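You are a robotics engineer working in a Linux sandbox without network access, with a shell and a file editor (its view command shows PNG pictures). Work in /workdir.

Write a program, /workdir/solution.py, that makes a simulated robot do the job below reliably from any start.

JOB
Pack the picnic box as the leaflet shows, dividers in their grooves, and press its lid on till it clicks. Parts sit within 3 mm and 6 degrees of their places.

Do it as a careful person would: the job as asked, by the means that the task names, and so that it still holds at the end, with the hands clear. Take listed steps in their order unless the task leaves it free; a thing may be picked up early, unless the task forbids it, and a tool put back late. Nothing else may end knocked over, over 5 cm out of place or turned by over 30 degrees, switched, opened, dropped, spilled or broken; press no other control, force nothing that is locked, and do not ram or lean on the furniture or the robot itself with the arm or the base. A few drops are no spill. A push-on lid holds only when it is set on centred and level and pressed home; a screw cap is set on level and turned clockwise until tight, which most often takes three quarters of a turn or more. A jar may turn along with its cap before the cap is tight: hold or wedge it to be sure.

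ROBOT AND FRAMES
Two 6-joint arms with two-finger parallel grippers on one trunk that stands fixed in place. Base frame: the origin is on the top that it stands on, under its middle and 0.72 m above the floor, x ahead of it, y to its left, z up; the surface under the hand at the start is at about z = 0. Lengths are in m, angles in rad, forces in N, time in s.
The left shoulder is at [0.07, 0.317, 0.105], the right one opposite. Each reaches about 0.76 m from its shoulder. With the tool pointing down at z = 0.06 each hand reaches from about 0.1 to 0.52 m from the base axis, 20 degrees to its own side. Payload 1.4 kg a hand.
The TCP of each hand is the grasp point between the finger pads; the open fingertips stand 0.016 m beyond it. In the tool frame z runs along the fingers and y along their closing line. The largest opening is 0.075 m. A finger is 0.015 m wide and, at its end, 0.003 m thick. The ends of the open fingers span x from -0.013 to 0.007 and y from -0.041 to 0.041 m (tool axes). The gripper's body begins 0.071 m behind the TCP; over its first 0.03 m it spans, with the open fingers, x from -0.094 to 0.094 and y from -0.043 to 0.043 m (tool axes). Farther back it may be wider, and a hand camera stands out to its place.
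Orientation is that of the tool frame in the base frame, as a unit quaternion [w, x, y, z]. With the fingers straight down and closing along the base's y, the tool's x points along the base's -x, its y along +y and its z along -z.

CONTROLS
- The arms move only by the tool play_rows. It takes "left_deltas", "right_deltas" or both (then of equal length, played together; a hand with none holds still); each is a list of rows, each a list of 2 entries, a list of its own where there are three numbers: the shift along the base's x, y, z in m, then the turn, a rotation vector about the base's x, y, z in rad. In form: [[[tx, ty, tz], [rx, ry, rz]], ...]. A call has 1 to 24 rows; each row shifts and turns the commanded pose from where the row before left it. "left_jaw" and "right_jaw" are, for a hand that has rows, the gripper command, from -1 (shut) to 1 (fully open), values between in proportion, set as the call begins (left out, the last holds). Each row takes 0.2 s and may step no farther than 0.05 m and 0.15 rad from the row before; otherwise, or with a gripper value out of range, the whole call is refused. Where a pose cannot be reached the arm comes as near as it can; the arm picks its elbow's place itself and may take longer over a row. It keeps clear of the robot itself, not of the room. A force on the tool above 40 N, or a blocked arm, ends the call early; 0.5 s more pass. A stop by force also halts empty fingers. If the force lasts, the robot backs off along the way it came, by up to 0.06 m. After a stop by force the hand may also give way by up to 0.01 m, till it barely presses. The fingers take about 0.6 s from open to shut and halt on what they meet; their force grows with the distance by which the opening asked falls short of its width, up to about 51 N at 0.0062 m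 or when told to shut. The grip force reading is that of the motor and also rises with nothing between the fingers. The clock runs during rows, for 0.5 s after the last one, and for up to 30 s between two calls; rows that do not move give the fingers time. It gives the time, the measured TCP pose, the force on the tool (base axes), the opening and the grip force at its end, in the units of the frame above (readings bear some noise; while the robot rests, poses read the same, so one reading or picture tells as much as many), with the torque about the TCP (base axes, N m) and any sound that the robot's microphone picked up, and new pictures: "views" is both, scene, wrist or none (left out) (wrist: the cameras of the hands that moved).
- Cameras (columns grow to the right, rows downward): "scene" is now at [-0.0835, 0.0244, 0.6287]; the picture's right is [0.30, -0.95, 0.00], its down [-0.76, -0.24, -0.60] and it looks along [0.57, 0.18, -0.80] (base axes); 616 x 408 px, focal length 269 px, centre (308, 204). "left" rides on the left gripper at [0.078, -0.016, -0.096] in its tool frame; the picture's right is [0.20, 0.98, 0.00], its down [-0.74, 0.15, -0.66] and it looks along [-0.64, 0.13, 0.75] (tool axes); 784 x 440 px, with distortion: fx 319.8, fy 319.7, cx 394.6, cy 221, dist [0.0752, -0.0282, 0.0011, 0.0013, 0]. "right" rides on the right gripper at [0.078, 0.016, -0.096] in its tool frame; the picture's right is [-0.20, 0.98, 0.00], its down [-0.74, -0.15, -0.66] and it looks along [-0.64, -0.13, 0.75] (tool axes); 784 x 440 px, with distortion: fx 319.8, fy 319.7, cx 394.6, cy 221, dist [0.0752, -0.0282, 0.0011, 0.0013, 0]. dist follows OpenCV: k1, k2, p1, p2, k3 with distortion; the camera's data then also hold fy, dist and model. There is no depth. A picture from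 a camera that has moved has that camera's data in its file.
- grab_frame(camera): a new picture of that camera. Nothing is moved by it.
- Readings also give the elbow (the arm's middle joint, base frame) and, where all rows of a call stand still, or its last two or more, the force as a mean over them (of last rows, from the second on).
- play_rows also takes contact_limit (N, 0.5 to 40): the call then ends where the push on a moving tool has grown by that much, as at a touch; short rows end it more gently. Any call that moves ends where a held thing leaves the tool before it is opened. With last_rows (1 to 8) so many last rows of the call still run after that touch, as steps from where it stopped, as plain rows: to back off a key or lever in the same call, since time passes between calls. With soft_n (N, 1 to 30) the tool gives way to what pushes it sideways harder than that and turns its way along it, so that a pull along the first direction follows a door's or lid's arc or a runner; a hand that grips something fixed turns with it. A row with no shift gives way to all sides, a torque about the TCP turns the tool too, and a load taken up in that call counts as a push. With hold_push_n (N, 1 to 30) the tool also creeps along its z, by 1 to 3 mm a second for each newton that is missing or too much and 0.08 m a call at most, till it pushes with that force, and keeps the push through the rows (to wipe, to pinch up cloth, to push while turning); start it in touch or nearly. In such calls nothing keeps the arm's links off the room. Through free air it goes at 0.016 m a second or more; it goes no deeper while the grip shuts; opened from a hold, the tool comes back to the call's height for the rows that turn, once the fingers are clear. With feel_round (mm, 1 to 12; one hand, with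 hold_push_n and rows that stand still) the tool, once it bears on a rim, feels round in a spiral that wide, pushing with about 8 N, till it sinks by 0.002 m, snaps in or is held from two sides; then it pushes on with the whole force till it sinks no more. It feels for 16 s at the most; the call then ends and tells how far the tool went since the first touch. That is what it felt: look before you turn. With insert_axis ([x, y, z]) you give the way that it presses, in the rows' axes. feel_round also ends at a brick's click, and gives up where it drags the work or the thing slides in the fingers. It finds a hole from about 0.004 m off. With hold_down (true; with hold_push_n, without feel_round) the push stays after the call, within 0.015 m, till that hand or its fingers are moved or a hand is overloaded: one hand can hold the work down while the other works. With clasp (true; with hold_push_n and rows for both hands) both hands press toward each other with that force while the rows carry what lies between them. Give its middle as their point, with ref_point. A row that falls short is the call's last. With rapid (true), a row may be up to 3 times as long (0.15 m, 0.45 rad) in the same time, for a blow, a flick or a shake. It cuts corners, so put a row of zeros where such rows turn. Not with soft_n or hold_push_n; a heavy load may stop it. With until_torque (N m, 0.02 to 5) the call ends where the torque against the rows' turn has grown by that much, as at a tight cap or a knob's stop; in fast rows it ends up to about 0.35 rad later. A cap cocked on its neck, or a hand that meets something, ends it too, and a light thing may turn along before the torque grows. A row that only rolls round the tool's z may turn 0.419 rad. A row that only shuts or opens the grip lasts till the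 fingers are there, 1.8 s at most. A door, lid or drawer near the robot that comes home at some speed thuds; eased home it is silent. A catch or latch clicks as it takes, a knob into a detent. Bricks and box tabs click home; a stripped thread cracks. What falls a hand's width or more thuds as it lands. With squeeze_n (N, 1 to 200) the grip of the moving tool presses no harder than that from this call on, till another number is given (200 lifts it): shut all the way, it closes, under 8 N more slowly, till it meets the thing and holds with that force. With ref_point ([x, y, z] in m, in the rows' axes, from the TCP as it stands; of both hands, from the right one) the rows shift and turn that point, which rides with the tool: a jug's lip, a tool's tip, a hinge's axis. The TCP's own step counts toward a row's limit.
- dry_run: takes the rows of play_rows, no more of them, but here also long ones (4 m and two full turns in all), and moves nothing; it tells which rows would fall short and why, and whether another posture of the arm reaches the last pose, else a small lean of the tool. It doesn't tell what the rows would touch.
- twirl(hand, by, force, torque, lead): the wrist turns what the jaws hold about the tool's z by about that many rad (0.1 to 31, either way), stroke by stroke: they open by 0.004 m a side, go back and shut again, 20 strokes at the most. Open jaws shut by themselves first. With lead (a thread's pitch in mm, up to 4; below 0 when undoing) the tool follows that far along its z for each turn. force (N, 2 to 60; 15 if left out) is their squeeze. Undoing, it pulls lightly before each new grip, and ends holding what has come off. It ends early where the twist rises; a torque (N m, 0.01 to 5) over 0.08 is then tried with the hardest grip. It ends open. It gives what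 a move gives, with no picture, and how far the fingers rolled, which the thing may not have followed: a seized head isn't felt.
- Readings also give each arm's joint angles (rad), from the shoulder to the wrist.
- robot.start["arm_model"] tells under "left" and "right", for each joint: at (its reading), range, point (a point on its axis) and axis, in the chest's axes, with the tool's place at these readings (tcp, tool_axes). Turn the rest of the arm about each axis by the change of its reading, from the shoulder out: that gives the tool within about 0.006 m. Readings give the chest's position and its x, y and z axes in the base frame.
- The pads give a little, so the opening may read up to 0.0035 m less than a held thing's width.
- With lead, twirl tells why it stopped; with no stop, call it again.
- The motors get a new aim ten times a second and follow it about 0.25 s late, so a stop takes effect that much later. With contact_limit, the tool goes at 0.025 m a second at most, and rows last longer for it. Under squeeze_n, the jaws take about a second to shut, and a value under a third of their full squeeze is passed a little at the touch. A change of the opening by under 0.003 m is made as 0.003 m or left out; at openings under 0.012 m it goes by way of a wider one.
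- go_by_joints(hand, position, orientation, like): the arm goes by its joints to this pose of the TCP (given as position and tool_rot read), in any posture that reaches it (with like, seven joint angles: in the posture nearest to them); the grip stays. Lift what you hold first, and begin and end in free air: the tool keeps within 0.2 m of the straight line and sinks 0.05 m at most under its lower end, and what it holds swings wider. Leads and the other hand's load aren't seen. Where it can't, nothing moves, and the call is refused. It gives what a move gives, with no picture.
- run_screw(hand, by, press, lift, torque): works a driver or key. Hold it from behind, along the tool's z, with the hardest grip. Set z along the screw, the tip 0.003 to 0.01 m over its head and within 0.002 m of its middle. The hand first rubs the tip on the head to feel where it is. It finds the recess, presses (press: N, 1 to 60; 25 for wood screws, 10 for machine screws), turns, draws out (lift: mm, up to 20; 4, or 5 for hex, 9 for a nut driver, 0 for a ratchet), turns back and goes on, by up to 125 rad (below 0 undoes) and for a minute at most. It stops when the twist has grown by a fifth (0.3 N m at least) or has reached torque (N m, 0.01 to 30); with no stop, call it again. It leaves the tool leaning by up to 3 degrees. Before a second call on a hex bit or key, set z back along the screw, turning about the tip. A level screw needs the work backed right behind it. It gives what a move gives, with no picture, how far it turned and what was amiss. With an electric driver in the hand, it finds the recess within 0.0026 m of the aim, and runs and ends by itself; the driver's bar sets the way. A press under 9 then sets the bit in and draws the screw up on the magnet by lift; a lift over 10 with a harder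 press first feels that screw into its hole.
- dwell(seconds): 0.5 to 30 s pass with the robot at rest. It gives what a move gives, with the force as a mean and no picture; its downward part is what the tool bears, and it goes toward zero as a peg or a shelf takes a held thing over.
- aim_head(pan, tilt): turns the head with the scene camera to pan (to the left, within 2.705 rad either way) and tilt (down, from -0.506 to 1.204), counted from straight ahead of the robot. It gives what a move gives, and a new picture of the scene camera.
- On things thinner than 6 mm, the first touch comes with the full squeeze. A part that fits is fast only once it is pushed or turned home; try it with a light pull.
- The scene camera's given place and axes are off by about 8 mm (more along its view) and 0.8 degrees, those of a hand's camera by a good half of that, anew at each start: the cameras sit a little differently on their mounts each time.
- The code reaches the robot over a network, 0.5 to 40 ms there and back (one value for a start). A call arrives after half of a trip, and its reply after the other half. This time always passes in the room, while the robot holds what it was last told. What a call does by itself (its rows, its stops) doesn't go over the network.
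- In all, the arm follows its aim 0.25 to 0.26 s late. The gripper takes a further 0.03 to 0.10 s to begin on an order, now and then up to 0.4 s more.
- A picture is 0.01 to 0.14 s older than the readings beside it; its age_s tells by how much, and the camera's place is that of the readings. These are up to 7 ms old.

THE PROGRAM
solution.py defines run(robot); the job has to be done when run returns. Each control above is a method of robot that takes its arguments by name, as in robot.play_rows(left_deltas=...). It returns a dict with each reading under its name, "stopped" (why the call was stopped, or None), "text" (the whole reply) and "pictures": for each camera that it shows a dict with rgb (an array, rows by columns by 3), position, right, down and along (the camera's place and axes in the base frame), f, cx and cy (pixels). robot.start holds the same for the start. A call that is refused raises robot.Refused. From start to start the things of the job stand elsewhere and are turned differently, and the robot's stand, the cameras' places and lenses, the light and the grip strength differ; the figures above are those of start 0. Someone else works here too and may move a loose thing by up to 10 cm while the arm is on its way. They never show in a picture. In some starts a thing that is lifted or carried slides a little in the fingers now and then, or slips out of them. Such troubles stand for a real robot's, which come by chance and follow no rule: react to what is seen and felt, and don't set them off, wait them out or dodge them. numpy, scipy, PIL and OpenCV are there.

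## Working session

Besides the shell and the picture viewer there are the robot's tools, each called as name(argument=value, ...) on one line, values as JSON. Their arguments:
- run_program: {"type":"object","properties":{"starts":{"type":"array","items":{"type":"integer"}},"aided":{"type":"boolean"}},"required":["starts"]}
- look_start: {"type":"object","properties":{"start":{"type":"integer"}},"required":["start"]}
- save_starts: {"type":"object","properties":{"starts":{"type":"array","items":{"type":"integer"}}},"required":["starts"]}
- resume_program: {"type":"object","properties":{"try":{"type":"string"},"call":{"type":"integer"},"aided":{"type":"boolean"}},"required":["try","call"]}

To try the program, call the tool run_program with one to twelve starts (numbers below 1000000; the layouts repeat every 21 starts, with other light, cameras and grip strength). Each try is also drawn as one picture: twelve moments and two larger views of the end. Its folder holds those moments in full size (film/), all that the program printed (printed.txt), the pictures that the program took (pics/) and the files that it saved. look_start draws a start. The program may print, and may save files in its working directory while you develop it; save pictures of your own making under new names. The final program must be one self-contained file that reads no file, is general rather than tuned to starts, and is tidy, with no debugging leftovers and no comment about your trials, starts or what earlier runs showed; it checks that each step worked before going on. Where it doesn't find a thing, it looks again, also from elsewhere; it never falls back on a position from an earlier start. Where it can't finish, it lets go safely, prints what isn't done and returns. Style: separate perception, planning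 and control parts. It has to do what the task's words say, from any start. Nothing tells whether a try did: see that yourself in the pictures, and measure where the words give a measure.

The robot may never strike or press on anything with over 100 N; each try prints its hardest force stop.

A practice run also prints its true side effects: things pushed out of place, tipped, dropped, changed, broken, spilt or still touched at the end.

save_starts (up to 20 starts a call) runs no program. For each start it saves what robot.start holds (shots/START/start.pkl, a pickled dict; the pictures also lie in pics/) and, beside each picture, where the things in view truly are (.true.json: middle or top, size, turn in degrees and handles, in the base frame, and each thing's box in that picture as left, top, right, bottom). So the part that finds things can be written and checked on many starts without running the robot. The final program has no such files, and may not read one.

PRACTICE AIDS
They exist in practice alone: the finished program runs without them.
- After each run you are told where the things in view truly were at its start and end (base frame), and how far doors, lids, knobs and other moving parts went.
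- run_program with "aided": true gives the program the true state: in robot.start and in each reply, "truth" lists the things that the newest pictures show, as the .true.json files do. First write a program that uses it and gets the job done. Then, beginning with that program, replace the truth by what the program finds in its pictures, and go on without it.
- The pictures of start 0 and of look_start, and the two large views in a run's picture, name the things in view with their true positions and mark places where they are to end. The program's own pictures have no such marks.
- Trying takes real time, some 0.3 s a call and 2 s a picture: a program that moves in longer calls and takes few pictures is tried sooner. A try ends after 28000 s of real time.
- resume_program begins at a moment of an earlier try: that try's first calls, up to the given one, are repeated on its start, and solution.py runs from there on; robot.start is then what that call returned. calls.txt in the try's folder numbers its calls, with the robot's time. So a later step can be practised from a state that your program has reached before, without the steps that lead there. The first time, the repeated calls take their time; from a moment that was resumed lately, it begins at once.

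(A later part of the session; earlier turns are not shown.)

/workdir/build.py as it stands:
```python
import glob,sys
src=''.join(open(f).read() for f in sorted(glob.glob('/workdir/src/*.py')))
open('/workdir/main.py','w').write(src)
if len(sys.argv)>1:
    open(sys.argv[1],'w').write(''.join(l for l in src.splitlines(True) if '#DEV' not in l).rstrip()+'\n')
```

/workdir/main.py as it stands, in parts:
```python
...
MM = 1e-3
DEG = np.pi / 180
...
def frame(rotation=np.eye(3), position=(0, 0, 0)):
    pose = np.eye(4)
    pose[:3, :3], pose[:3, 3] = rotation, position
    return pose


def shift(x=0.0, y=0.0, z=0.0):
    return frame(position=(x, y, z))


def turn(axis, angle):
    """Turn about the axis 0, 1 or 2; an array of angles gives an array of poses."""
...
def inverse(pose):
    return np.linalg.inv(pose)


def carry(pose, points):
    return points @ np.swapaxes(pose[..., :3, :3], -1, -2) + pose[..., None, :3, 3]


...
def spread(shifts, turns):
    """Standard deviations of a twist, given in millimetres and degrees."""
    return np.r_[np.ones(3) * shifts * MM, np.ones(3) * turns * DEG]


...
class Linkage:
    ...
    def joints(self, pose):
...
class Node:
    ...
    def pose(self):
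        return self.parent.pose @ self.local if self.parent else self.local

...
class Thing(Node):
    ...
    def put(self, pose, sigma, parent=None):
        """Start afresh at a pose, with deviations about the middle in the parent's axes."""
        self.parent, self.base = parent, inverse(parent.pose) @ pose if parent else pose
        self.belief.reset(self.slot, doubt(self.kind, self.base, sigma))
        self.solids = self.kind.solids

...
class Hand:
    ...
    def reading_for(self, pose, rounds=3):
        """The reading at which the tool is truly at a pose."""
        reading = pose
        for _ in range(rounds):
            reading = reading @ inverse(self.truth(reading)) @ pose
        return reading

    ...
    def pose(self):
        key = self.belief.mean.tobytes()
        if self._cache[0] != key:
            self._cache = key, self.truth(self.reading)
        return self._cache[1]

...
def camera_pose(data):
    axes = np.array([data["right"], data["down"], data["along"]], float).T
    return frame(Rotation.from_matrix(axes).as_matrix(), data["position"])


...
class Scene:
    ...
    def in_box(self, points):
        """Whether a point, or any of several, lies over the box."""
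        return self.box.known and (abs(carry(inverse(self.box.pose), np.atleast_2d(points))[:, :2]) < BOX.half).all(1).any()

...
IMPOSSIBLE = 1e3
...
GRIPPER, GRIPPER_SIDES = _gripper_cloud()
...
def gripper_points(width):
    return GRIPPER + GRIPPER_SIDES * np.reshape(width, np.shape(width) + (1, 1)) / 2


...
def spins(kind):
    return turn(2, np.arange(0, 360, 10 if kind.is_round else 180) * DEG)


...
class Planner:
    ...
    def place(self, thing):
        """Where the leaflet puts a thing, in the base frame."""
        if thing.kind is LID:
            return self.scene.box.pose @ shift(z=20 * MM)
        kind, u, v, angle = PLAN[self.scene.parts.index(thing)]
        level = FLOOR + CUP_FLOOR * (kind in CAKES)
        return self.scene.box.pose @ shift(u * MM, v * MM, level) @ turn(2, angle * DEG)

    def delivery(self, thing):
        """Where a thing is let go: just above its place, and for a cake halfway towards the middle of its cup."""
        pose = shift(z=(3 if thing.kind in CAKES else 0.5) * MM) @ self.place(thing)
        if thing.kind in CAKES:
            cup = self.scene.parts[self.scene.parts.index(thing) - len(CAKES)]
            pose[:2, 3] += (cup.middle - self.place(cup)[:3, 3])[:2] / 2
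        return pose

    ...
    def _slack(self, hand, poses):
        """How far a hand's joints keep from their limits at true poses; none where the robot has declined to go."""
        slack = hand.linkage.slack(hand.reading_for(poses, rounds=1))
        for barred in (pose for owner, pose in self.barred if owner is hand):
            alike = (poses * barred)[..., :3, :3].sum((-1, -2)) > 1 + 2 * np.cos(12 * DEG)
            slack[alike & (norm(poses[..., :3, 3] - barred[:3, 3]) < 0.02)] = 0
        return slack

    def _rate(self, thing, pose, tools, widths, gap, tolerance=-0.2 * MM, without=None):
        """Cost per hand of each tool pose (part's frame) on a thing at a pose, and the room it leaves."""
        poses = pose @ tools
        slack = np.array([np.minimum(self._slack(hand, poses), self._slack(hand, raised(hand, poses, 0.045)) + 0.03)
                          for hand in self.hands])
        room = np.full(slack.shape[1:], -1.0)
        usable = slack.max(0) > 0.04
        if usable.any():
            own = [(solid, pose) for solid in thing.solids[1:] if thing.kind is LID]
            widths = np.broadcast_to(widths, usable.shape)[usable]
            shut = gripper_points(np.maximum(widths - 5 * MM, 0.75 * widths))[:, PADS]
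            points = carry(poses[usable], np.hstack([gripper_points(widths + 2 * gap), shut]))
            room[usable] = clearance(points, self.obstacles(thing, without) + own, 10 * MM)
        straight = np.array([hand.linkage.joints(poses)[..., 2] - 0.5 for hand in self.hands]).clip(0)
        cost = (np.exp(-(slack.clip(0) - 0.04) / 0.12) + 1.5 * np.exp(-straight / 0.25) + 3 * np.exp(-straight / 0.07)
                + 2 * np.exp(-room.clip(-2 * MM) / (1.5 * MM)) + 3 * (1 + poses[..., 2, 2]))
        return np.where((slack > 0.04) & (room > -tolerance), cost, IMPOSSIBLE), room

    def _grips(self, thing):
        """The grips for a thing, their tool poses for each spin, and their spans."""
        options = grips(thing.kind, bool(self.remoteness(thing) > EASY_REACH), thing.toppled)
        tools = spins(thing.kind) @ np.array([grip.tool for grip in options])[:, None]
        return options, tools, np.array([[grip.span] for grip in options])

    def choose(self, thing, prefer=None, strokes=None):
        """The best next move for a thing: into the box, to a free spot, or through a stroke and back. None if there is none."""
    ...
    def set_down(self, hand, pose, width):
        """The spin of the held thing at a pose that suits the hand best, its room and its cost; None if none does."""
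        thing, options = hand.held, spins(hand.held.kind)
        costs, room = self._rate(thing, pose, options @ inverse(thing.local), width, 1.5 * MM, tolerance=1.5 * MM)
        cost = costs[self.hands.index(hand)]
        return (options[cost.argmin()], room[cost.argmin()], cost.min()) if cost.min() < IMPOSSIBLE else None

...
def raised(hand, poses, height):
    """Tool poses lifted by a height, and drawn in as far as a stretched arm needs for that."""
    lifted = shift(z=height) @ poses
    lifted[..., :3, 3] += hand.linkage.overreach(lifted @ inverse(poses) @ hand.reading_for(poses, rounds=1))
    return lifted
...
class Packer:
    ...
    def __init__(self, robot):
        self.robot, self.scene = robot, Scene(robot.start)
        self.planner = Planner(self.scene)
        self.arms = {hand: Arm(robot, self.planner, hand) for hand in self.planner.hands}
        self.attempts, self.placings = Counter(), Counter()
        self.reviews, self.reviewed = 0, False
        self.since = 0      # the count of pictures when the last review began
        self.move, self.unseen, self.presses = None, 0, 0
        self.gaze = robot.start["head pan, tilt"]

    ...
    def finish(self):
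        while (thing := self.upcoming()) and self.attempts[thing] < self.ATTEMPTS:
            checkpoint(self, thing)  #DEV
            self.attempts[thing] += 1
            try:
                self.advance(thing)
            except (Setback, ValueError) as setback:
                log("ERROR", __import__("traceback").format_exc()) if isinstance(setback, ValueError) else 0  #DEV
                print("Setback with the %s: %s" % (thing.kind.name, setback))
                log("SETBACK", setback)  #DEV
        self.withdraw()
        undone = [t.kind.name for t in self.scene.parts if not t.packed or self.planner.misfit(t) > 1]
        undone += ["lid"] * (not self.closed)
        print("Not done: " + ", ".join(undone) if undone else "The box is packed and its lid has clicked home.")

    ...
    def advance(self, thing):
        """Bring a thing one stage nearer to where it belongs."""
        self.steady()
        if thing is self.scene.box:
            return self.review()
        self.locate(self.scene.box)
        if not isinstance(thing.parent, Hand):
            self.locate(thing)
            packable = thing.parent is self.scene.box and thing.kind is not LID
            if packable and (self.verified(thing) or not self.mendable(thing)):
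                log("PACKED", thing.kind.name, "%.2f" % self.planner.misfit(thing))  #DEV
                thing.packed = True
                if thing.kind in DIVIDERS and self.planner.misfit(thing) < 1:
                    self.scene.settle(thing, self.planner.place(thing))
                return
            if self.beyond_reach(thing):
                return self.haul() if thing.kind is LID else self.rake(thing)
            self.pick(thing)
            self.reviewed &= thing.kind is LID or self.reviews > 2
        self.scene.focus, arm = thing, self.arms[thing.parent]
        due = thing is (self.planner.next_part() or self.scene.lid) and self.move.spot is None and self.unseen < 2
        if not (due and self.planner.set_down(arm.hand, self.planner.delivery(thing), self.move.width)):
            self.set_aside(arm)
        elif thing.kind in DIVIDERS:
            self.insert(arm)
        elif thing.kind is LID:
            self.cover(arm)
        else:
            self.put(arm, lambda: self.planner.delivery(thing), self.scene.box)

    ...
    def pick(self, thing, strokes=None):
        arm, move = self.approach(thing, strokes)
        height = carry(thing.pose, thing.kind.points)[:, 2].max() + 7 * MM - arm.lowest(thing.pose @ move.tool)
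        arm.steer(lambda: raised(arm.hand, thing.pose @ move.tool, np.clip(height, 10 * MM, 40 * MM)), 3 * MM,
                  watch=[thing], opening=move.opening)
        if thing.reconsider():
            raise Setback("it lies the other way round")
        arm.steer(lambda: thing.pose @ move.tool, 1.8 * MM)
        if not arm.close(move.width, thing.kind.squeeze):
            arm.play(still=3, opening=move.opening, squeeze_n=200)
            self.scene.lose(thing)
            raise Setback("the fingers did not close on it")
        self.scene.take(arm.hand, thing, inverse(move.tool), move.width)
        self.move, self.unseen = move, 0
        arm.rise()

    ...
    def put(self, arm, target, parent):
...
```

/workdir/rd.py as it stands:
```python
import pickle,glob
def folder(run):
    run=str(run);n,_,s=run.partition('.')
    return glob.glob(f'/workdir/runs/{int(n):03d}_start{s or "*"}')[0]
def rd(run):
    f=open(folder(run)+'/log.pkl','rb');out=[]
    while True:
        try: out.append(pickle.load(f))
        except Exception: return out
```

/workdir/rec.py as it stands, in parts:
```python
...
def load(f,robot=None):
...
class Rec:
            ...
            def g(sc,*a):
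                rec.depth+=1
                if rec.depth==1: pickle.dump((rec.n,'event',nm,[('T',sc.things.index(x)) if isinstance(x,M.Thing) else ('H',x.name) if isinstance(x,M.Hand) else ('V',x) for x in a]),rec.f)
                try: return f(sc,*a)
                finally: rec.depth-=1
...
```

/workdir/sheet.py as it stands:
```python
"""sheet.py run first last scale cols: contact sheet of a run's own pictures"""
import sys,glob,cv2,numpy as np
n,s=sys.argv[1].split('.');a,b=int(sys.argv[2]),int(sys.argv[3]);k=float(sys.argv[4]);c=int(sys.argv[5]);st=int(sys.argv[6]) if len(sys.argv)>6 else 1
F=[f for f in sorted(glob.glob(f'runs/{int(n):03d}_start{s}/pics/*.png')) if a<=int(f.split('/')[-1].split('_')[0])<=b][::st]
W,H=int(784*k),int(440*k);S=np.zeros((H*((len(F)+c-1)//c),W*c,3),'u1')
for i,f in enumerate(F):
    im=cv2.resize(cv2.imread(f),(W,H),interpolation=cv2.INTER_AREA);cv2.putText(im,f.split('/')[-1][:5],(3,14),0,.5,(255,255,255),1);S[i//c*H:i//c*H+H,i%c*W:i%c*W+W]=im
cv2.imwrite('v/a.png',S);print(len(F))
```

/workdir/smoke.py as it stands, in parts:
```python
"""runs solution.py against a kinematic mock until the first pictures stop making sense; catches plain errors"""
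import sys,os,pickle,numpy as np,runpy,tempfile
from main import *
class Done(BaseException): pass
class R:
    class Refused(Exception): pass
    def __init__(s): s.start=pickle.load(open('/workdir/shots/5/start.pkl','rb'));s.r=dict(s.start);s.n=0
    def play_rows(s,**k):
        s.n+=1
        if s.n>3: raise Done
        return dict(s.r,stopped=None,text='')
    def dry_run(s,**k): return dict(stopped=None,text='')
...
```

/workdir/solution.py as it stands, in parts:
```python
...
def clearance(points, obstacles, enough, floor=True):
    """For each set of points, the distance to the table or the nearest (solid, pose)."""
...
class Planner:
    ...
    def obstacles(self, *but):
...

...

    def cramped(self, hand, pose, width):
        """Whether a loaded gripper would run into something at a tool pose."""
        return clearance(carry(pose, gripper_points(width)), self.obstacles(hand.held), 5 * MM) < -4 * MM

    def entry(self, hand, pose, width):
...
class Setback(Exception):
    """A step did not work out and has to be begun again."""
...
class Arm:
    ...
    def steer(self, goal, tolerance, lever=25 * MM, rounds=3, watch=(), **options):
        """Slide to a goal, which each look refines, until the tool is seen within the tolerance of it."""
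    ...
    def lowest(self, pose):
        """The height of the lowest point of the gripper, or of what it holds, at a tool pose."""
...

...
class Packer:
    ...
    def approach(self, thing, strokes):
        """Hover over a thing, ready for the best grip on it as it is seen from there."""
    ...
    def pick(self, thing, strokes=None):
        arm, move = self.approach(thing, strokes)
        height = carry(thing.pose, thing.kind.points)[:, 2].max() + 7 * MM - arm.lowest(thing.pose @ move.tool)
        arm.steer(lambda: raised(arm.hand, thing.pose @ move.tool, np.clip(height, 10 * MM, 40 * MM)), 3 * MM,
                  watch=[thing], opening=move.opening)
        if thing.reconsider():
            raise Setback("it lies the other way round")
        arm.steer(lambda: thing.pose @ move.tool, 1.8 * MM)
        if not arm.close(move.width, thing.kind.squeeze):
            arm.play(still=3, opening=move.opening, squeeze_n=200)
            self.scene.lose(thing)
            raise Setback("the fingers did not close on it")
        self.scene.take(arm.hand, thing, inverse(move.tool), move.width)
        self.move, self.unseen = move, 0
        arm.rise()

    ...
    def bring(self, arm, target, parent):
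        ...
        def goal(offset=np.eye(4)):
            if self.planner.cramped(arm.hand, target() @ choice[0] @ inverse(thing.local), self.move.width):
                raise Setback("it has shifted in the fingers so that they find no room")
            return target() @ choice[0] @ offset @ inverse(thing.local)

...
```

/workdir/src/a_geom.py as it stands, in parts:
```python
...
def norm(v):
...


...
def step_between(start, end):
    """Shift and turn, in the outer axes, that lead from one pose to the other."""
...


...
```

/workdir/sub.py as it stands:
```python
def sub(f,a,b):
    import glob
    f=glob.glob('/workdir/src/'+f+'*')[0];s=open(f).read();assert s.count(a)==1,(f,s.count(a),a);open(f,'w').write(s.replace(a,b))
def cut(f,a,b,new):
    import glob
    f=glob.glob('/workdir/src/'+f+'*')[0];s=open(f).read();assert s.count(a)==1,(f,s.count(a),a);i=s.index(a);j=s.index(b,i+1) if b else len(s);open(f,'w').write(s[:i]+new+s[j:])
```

```bash
cd /workdir && cat > e.py <<'E'
import rec,sys,time
from main import *
np.set_printoptions(linewidth=200,suppress=True,precision=2)
p=rec.load('runs/042_start162/snap/cp0462.pkl');p=p[0] if isinstance(p,tuple) else p
sc,pl=p.scene,p.planner
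print(sc.box.middle)
for t in sc.parts: t.put(pl.place(t),spread(.3,.3),sc.box)
sc.parts[12].put(shift(.145,-.015,0),spread(.3,.3))
t=sc.parts[11]
for x,y,yaw in((.328,-.032,-142),(.328,-.032,-110),(.31,-.054,-68),(.343,-.033,180),(.302,-.09,130),(.367,-.012,-126),(.36,-.03,-160)):
    t.put(shift(x,y,.003)@turn(2,yaw*DEG),spread(.3,.3))
    t0=time.time();m=pl.choose(t)
    h=m.hand;s=''
    if m.spot is None:
        s=[round(float(h.linkage.joints(h.reading_for(shift(z=.035)@pl.delivery(t)@q@m.tool))[2]),2) for q in spins(t.kind)]
    print(x,y,yaw,h.name,'box' if m.spot is None else m.spot[:3,3],'%.1f'%m.cost[0],s,'%.1fs'%(time.time()-t0))
E
python3 e.py > e.txt; python3 - <<'E'
from sub import *
sub('e','''        slack = np.array([np.minimum(self._slack(hand, poses), self._slack(hand, raised(hand, poses, 0.045)) + 0.03)
                          for hand in self.hands])
''','''        boxed = self.scene.in_box(pose[:3, 3])      # the way into the box is straight down
        hovers = [shift(z=0.04) @ poses if boxed else raised(hand, poses, 0.045) for hand in self.hands]
        slack = np.array([np.minimum(self._slack(hand, poses), self._slack(hand, hover) + 0.03)
                          for hand, hover in zip(self.hands, hovers)])
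''')
sub('f','''        self.move, self.unseen, self.presses = None, 0, 0
''','''        self.move, self.presses = None, 0
        self.unseen = self.mishaps = 0      # since the last pick: looks that missed the held thing, and setbacks
''')
sub('f','''                print("Setback with the %s: %s" % (thing.kind.name, setback))
''','''                self.mishaps += 1
                print("Setback with the %s: %s" % (thing.kind.name, setback))
''')
sub('f','''        self.move, self.unseen = move, 0
''','''        self.move, self.unseen, self.mishaps = move, 0, 0
''')
sub('f','''        if not (due and self.planner.set_down(arm.hand, self.planner.delivery(thing), self.move.width)):
''','''        choice = due and self.planner.set_down(arm.hand, self.planner.delivery(thing), self.move.width)
        if choice and thing.kind.small and self.mishaps > 3:    # this way of holding it does not work out
            self.planner.barred.append((arm.hand, self.planner.delivery(thing) @ choice[0] @ inverse(thing.local)))
            choice = None
        if not choice:
''')
E
python3 build.py; python3 e.py > e2.txt; paste -d'\n' e.txt e2.txt; sed -n '/def advance/,/def steady/p' src/f_control.py
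```

```text
[0.4  0.23 0.02]
[0.4  0.23 0.02]
0.328 -0.032 -142 left box 1.0 [1.87, 1.88] 0.1s
0.328 -0.032 -142 left box 1.0 [1.87, 1.88] 0.1s
0.328 -0.032 -110 left box 0.8 [1.87, 1.88] 0.1s
0.328 -0.032 -110 left box 0.8 [1.87, 1.88] 0.1s
0.31 -0.054 -68 left box 0.6 [1.78, 1.97] 0.1s
0.31 -0.054 -68 left box 0.6 [1.88, 1.89] 0.1s
0.343 -0.033 180 left box 0.7 [1.97, 1.78] 0.1s
0.343 -0.033 180 left box 0.7 [1.97, 1.78] 0.1s
0.302 -0.09 130 left box 0.6 [1.98, 1.8] 0.1s
0.302 -0.09 130 left box 0.6 [1.98, 1.8] 0.1s
0.367 -0.012 -126 left box 0.8 [1.66, 2.1] 0.1s
0.367 -0.012 -126 left box 0.8 [1.66, 2.1] 0.1s
0.36 -0.03 -160 left box 0.7 [2.1, 1.66] 0.1s
0.36 -0.03 -160 left box 0.7 [2.1, 1.66] 0.1s
    def advance(self, thing):
        """Bring a thing one stage nearer to where it belongs."""
        self.steady()
        if thing is self.scene.box:
            return self.review()
        self.locate(self.scene.box)
        if not isinstance(thing.parent, Hand):
            self.locate(thing)
            packable = thing.parent is self.scene.box and thing.kind is not LID
            if packable and (self.verified(thing) or not self.mendable(thing)):
                log("PACKED", thing.kind.name, "%.2f" % self.planner.misfit(thing))  #DEV
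                thing.packed = True
                if thing.kind in DIVIDERS and self.planner.misfit(thing) < 1:
                    self.scene.settle(thing, self.planner.place(thing))
                return
            if self.beyond_reach(thing):
                return self.haul() if thing.kind is LID else self.rake(thing)
            self.pick(thing)
            self.reviewed &= thing.kind is LID or self.reviews > 2
        self.scene.focus, arm = thing, self.arms[thing.parent]
        due = thing is (self.planner.next_part() or self.scene.lid) and self.move.spot is None and self.unseen < 2
        choice = due and self.planner.set_down(arm.hand, self.planner.delivery(thing), self.move.width)
        if choice and thing.kind.small and self.mishaps > 3:    # this way of holding it does not work out
            self.planner.barred.append((arm.hand, self.planner.delivery(thing) @ choice[0] @ inverse(thing.local)))
            choice = None
        if not choice:
            self.set_aside(arm)
        elif thing.kind in DIVIDERS:
            self.insert(arm)
        elif thing.kind is LID:
            self.cover(arm)
        else:
            self.put(arm, lambda: self.planner.delivery(thing), self.scene.box)

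    def steady(self):
```

```bash
cd /workdir && cat > e.py <<'E'
import rec,sys,time
from main import *
np.set_printoptions(linewidth=200,suppress=True,precision=2)
p=rec.load('runs/042_start162/snap/cp0462.pkl');p=p[0] if isinstance(p,tuple) else p
sc,pl=p.scene,p.planner
for t in sc.parts: t.put(pl.place(t),spread(.3,.3),sc.box)
sc.parts[12].put(shift(.145,-.015,0),spread(.3,.3))
t=sc.parts[11];h=sc.hands['right'];b0=sc.box.pose.copy()
o,tools,spans=pl._grips(t);fin=np.array([g.final for g in o])
worst=9;n=0
for dx in np.arange(-60,21,4)*MM:
    sc.box.put(shift(dx*.5,dx*.87)@b0,spread(.3,.3))
    c,_=pl._rate(t,pl.delivery(t),tools[fin],spans[fin],1.5*MM)
    ok=c[1]<IMPOSSIBLE
    el=h.linkage.joints(h.reading_for(shift(z=.035)@pl.delivery(t)@tools[fin]))[...,2]
    if ok.any(): worst=min(worst,el[ok].min());n+=ok.sum()
print('right-hand placements allowed',n,'least elbow angle at the hover %.2f (limit 0.32)'%worst)
E
python3 e.py; cp main.py /tmp/main_new.py; mv src src_new; cp -r src_bak6 src; python3 build.py; python3 e.py; rm -r src; mv src_new src; python3 build.py; cmp main.py /tmp/main_new.py
```

```text
right-hand placements allowed 39 least elbow angle at the hover 0.53 (limit 0.32)
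right-hand placements allowed 61 least elbow angle at the hover 0.24 (limit 0.32)
```

```bash
cd /workdir && grep -v -E "play_rows$|grab_frame$|dry_run$" runs/044_start217/calls.txt | head; ls runs/044_start217/pics/*.png | wc -l; python3 sheet.py 44.217 395 560 .33 6
```

```text
193
54
```

View /workdir/v/a.png

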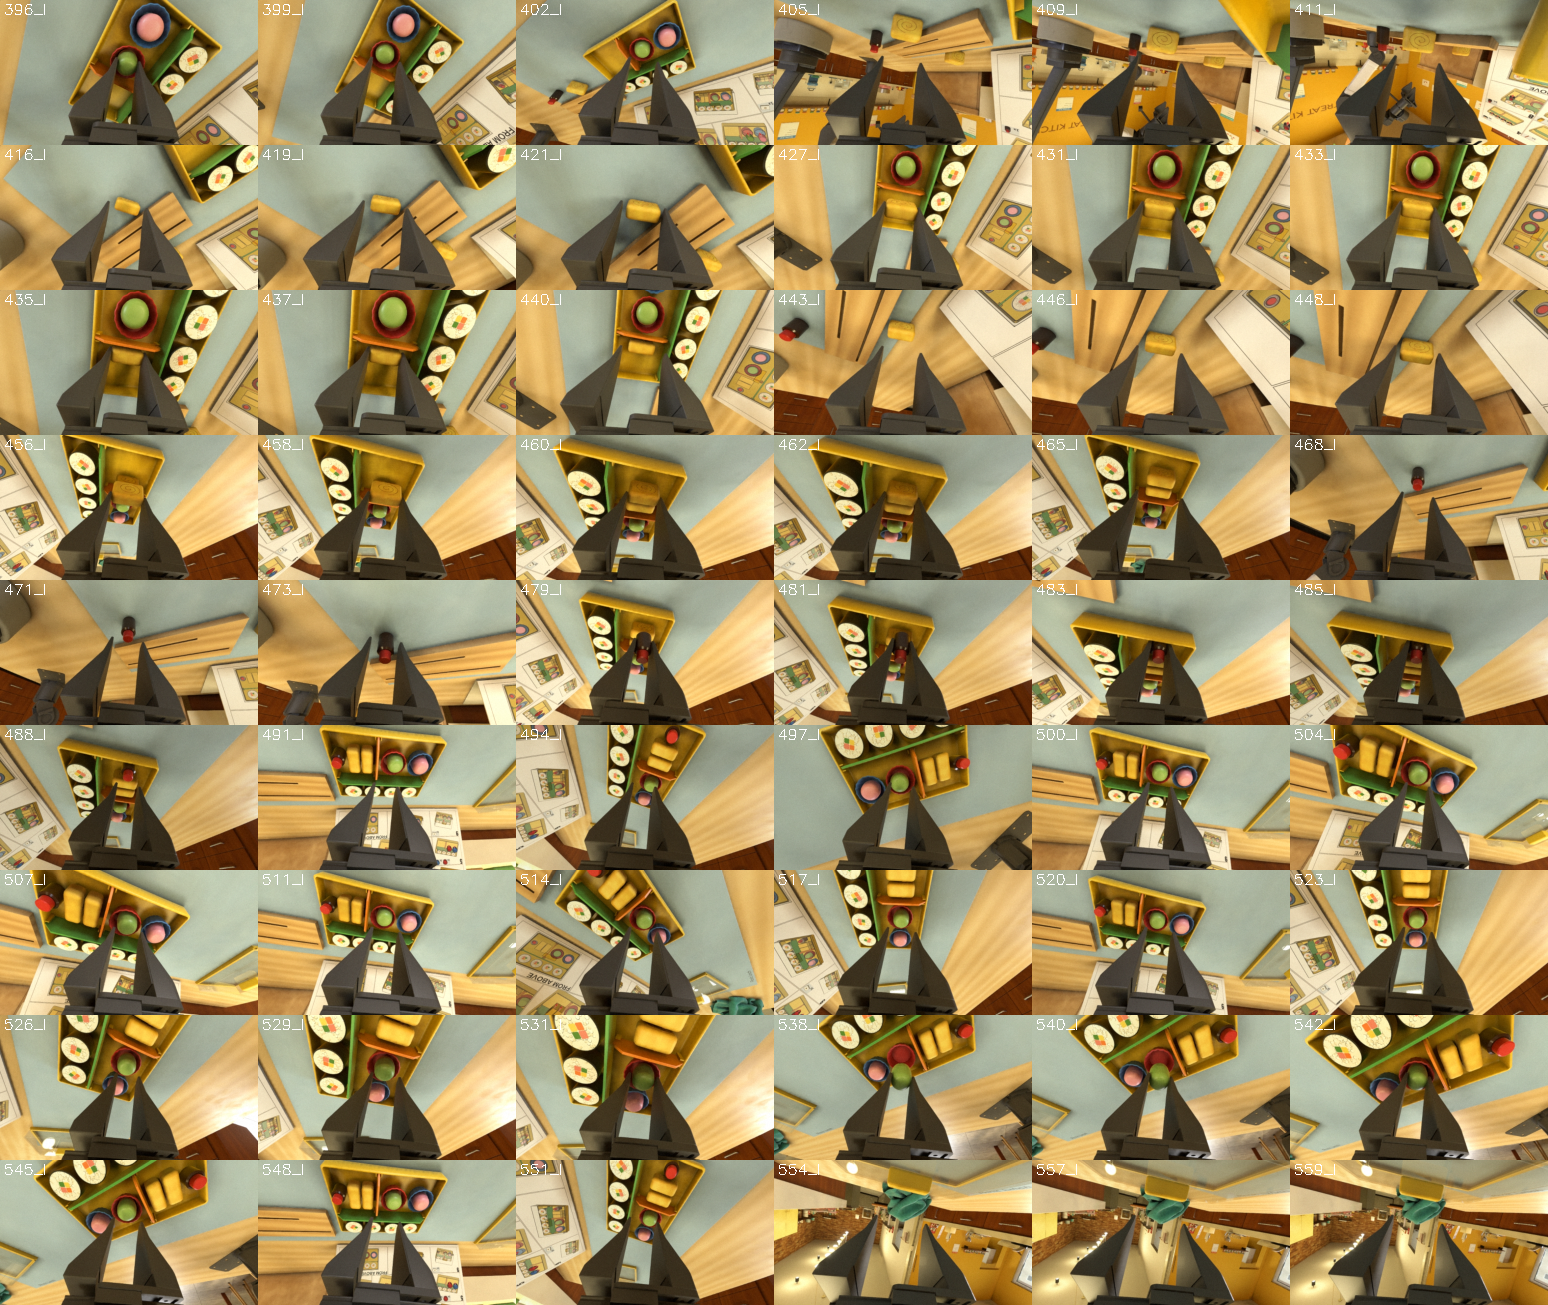

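```bash
cd /workdir && cat > e.py <<'E'
import json,cv2
from main import *
from rd import rd
np.set_printoptions(linewidth=200,suppress=True,precision=1)
D='runs/044_start217/pics/'
d0=json.load(open(D+'000_left.json'))
mount=frame(np.array([[0.20,0.98,0.0],[-0.74,0.15,-0.66],[-0.64,0.13,0.75]]).T,[0.078,-0.016,-0.096])
mount[:3,:3]=Rotation.from_matrix(mount[:3,:3]).as_matrix()
B=shift(.394,.239,.006)@turn(2,-135*DEG)
for n in (405,409,411):
    T=camera_pose(json.load(open(D+'%d_left.json'%n)))@inverse(mount)
    P=carry(T,gripper_points(.05));Q=carry(inverse(B),P)
    i=P[:,2].argmin();body=GRIPPER[:,2]<-.057
    over=(abs(Q[:,0])<.11)&(abs(Q[:,1])<.085)
    print(n,'tcp',T[:3,3]*1e3,'z',T[:3,2]*100,'x',T[:3,0]*100,'lowest',GRIPPER[i]*1e3,P[i]*1e3,'lowest body',P[body,2].min()*1e3)
    for k in np.flatnonzero(over)[np.argsort(Q[over,2])][:4]: print('    over box',GRIPPER[k]*1e3,Q[k]*1e3)
a=[cv2.imread(D+'%d_left.png'%n) for n in(409,411)];cv2.imwrite('v/a.png',np.hstack(a))
E
python3 e.py; sed -n '/def distance/,/^$/p' src/b_parts.py
```

```text
405 tcp [248.8 113.2  87. ] z [-11.9 -68.3 -72.1] x [ 13.2  70.9 -69.3] lowest [ 5.7 -2.8 15.8] [220.3 111.4  71.4] lowest body 91.3437547766462
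    over box [ 86.   0. -89.] [ 90.1 -84.3  85.5]
    over box [ 86.  27. -89.] [ 74.7 -62.2  85.7]
    over box [ 102.   27. -108.] [ 54.4 -76.3  88.3]
    over box [ 68.   0. -96.] [ 96.8 -79.8 103. ]
409 tcp [251.8 122.6  64.1] z [-17.7 -78.6 -59.2] x [ 11.9  58.  -80.6] lowest [ 102.   27. -108.] [309.4 260.9  45.7] lowest body 45.65966779601894
    over box [ 102.   27. -108.] [ 44.3 -75.3  39.7]
    over box [ 86.  27. -89.] [ 65.2 -61.9  41.3]
    over box [ 86.   0. -89.] [ 79.8 -84.6  41.6]
    over box [ 68.  27. -96.] [ 69.3 -59.1  59.9]
411 tcp [246.6 127.7  61.2] z [  2.  -90.4 -42.7] x [  5.3  42.7 -90.3] lowest [ 102.  -27. -108.] [222.8 269.1  13.7] lowest body 13.744667418741557
    over box [ 10.  62. -58.] [ 99.7 -22.1  74.4]
    over box [ 10.  21. -95.] [105.4 -75.4  87.9]
    over box [ 10.  41. -95.] [ 91.3 -61.2  89.1]
    over box [ 10.  62. -95.] [ 76.6 -46.3  90.2]
    def distance(self, points):
        """Signed distance of points from the surface."""
        z = points[..., 2]
        hx, hy, r, x, y = (np.interp(z, self.layers[:, 0], c) for c in self.layers.T[1:])
        side = _corner_distance(abs(points[..., 0] - x) - hx + r, abs(points[..., 1] - y) - hy + r) - r
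        if self.wall:
            side = abs(side + self.wall / 2) - self.wall / 2
        return _corner_distance(side, np.maximum(z - self.high[2], self.low[2] - z))
```

View /workdir/v/a.png

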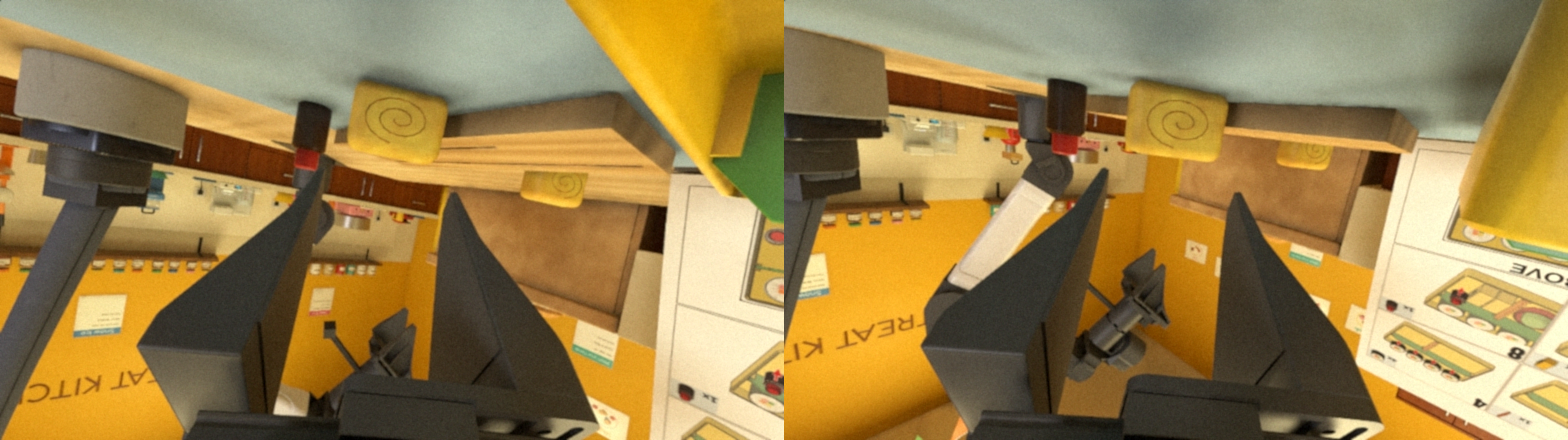

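```bash
cd /workdir && python3 - <<'E'
from sub import *
sub('e','''    def cramped(self, hand, pose, width):
        """Whether a loaded gripper would run into something at a tool pose."""
        return clearance(carry(pose, gripper_points(width)), self.obstacles(hand.held), 5 * MM) < -4 * MM
''','''    def room(self, thing, pose, width):
        """How far a gripper on a thing keeps from everything else at a tool pose."""
        return clearance(carry(pose, gripper_points(width)), self.obstacles(thing), 5 * MM)
''')
sub('f','''            if self.planner.cramped(arm.hand, target() @ choice[0] @ inverse(thing.local), self.move.width):
''','''            if self.planner.room(thing, target() @ choice[0] @ inverse(thing.local), self.move.width) < -4 * MM:
''')
sub('f','''        arm, move = self.approach(thing, strokes)
        height = carry(thing.pose, thing.kind.points)[:, 2].max() + 7 * MM - arm.lowest(thing.pose @ move.tool)
        arm.steer(lambda: raised(arm.hand, thing.pose @ move.tool, np.clip(height, 10 * MM, 40 * MM)), 3 * MM,
                  watch=[thing], opening=move.opening)
''','''        arm, move = self.approach(thing, strokes)
        planned = thing.pose @ move.tool

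        def goal():
            pose = thing.pose @ move.tool
            if norm(step_between(planned, pose)[3:]) > 7 * DEG and self.planner.room(thing, pose, move.width) < 0:
                raise Setback("it lies otherwise than it seemed, so that the hand finds no room")
            return pose

        height = np.clip(carry(thing.pose, thing.kind.points)[:, 2].max() + 7 * MM - arm.lowest(planned), 10 * MM, 40 * MM)
        arm.steer(lambda: raised(arm.hand, goal(), height), 3 * MM, watch=[thing], opening=move.opening)
''')
sub('f','''        arm.steer(lambda: thing.pose @ move.tool, 1.8 * MM)
''','''        arm.steer(goal, 1.8 * MM)
''')
E
grep -n "cramped" src/*; grep -n "def step_between" -A4 src/a_geom.py; python3 build.py && python3 build.py solution.py && python3 smoke.py; sed -n '/    def pick/,/    def beyond/p' solution.py; grep -n -E "\.room\b|room\(" solution.py; awk 'length>130' solution.py | wc -l
```

```text
70:def step_between(start, end):
71-    """Shift and turn, in the outer axes, that lead from one pose to the other."""
72-    return np.r_[end[:3, 3] - start[:3, 3], rotvec(end[:3, :3] @ start[:3, :3].T)]
73-
74-
smoke ok
    def pick(self, thing, strokes=None):
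        arm, move = self.approach(thing, strokes)
        planned = thing.pose @ move.tool

        def goal():
            pose = thing.pose @ move.tool
            if norm(step_between(planned, pose)[3:]) > 7 * DEG and self.planner.room(thing, pose, move.width) < 0:
                raise Setback("it lies otherwise than it seemed, so that the hand finds no room")
            return pose

        height = np.clip(carry(thing.pose, thing.kind.points)[:, 2].max() + 7 * MM - arm.lowest(planned), 10 * MM, 40 * MM)
        arm.steer(lambda: raised(arm.hand, goal(), height), 3 * MM, watch=[thing], opening=move.opening)
        if thing.reconsider():
            raise Setback("it lies the other way round")
        arm.steer(goal, 1.8 * MM)
        if not arm.close(move.width, thing.kind.squeeze):
            arm.play(still=3, opening=move.opening, squeeze_n=200)
            self.scene.lose(thing)
            raise Setback("the fingers did not close on it")
        self.scene.take(arm.hand, thing, inverse(move.tool), move.width)
        self.move, self.unseen, self.mishaps = move, 0, 0
        arm.rise()

    def beyond_reach(self, thing):
1699:    def room(self, thing, pose, width):
2255:            if norm(step_between(planned, pose)[3:]) > 7 * DEG and self.planner.room(thing, pose, move.width) < 0:
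2324:            if self.planner.room(thing, target() @ choice[0] @ inverse(thing.local), self.move.width) < -4 * MM:
13
```

```bash
cd /workdir && cp solution.py sol_045.py && cp -r src src_bak7
```

```text
(no output)
```

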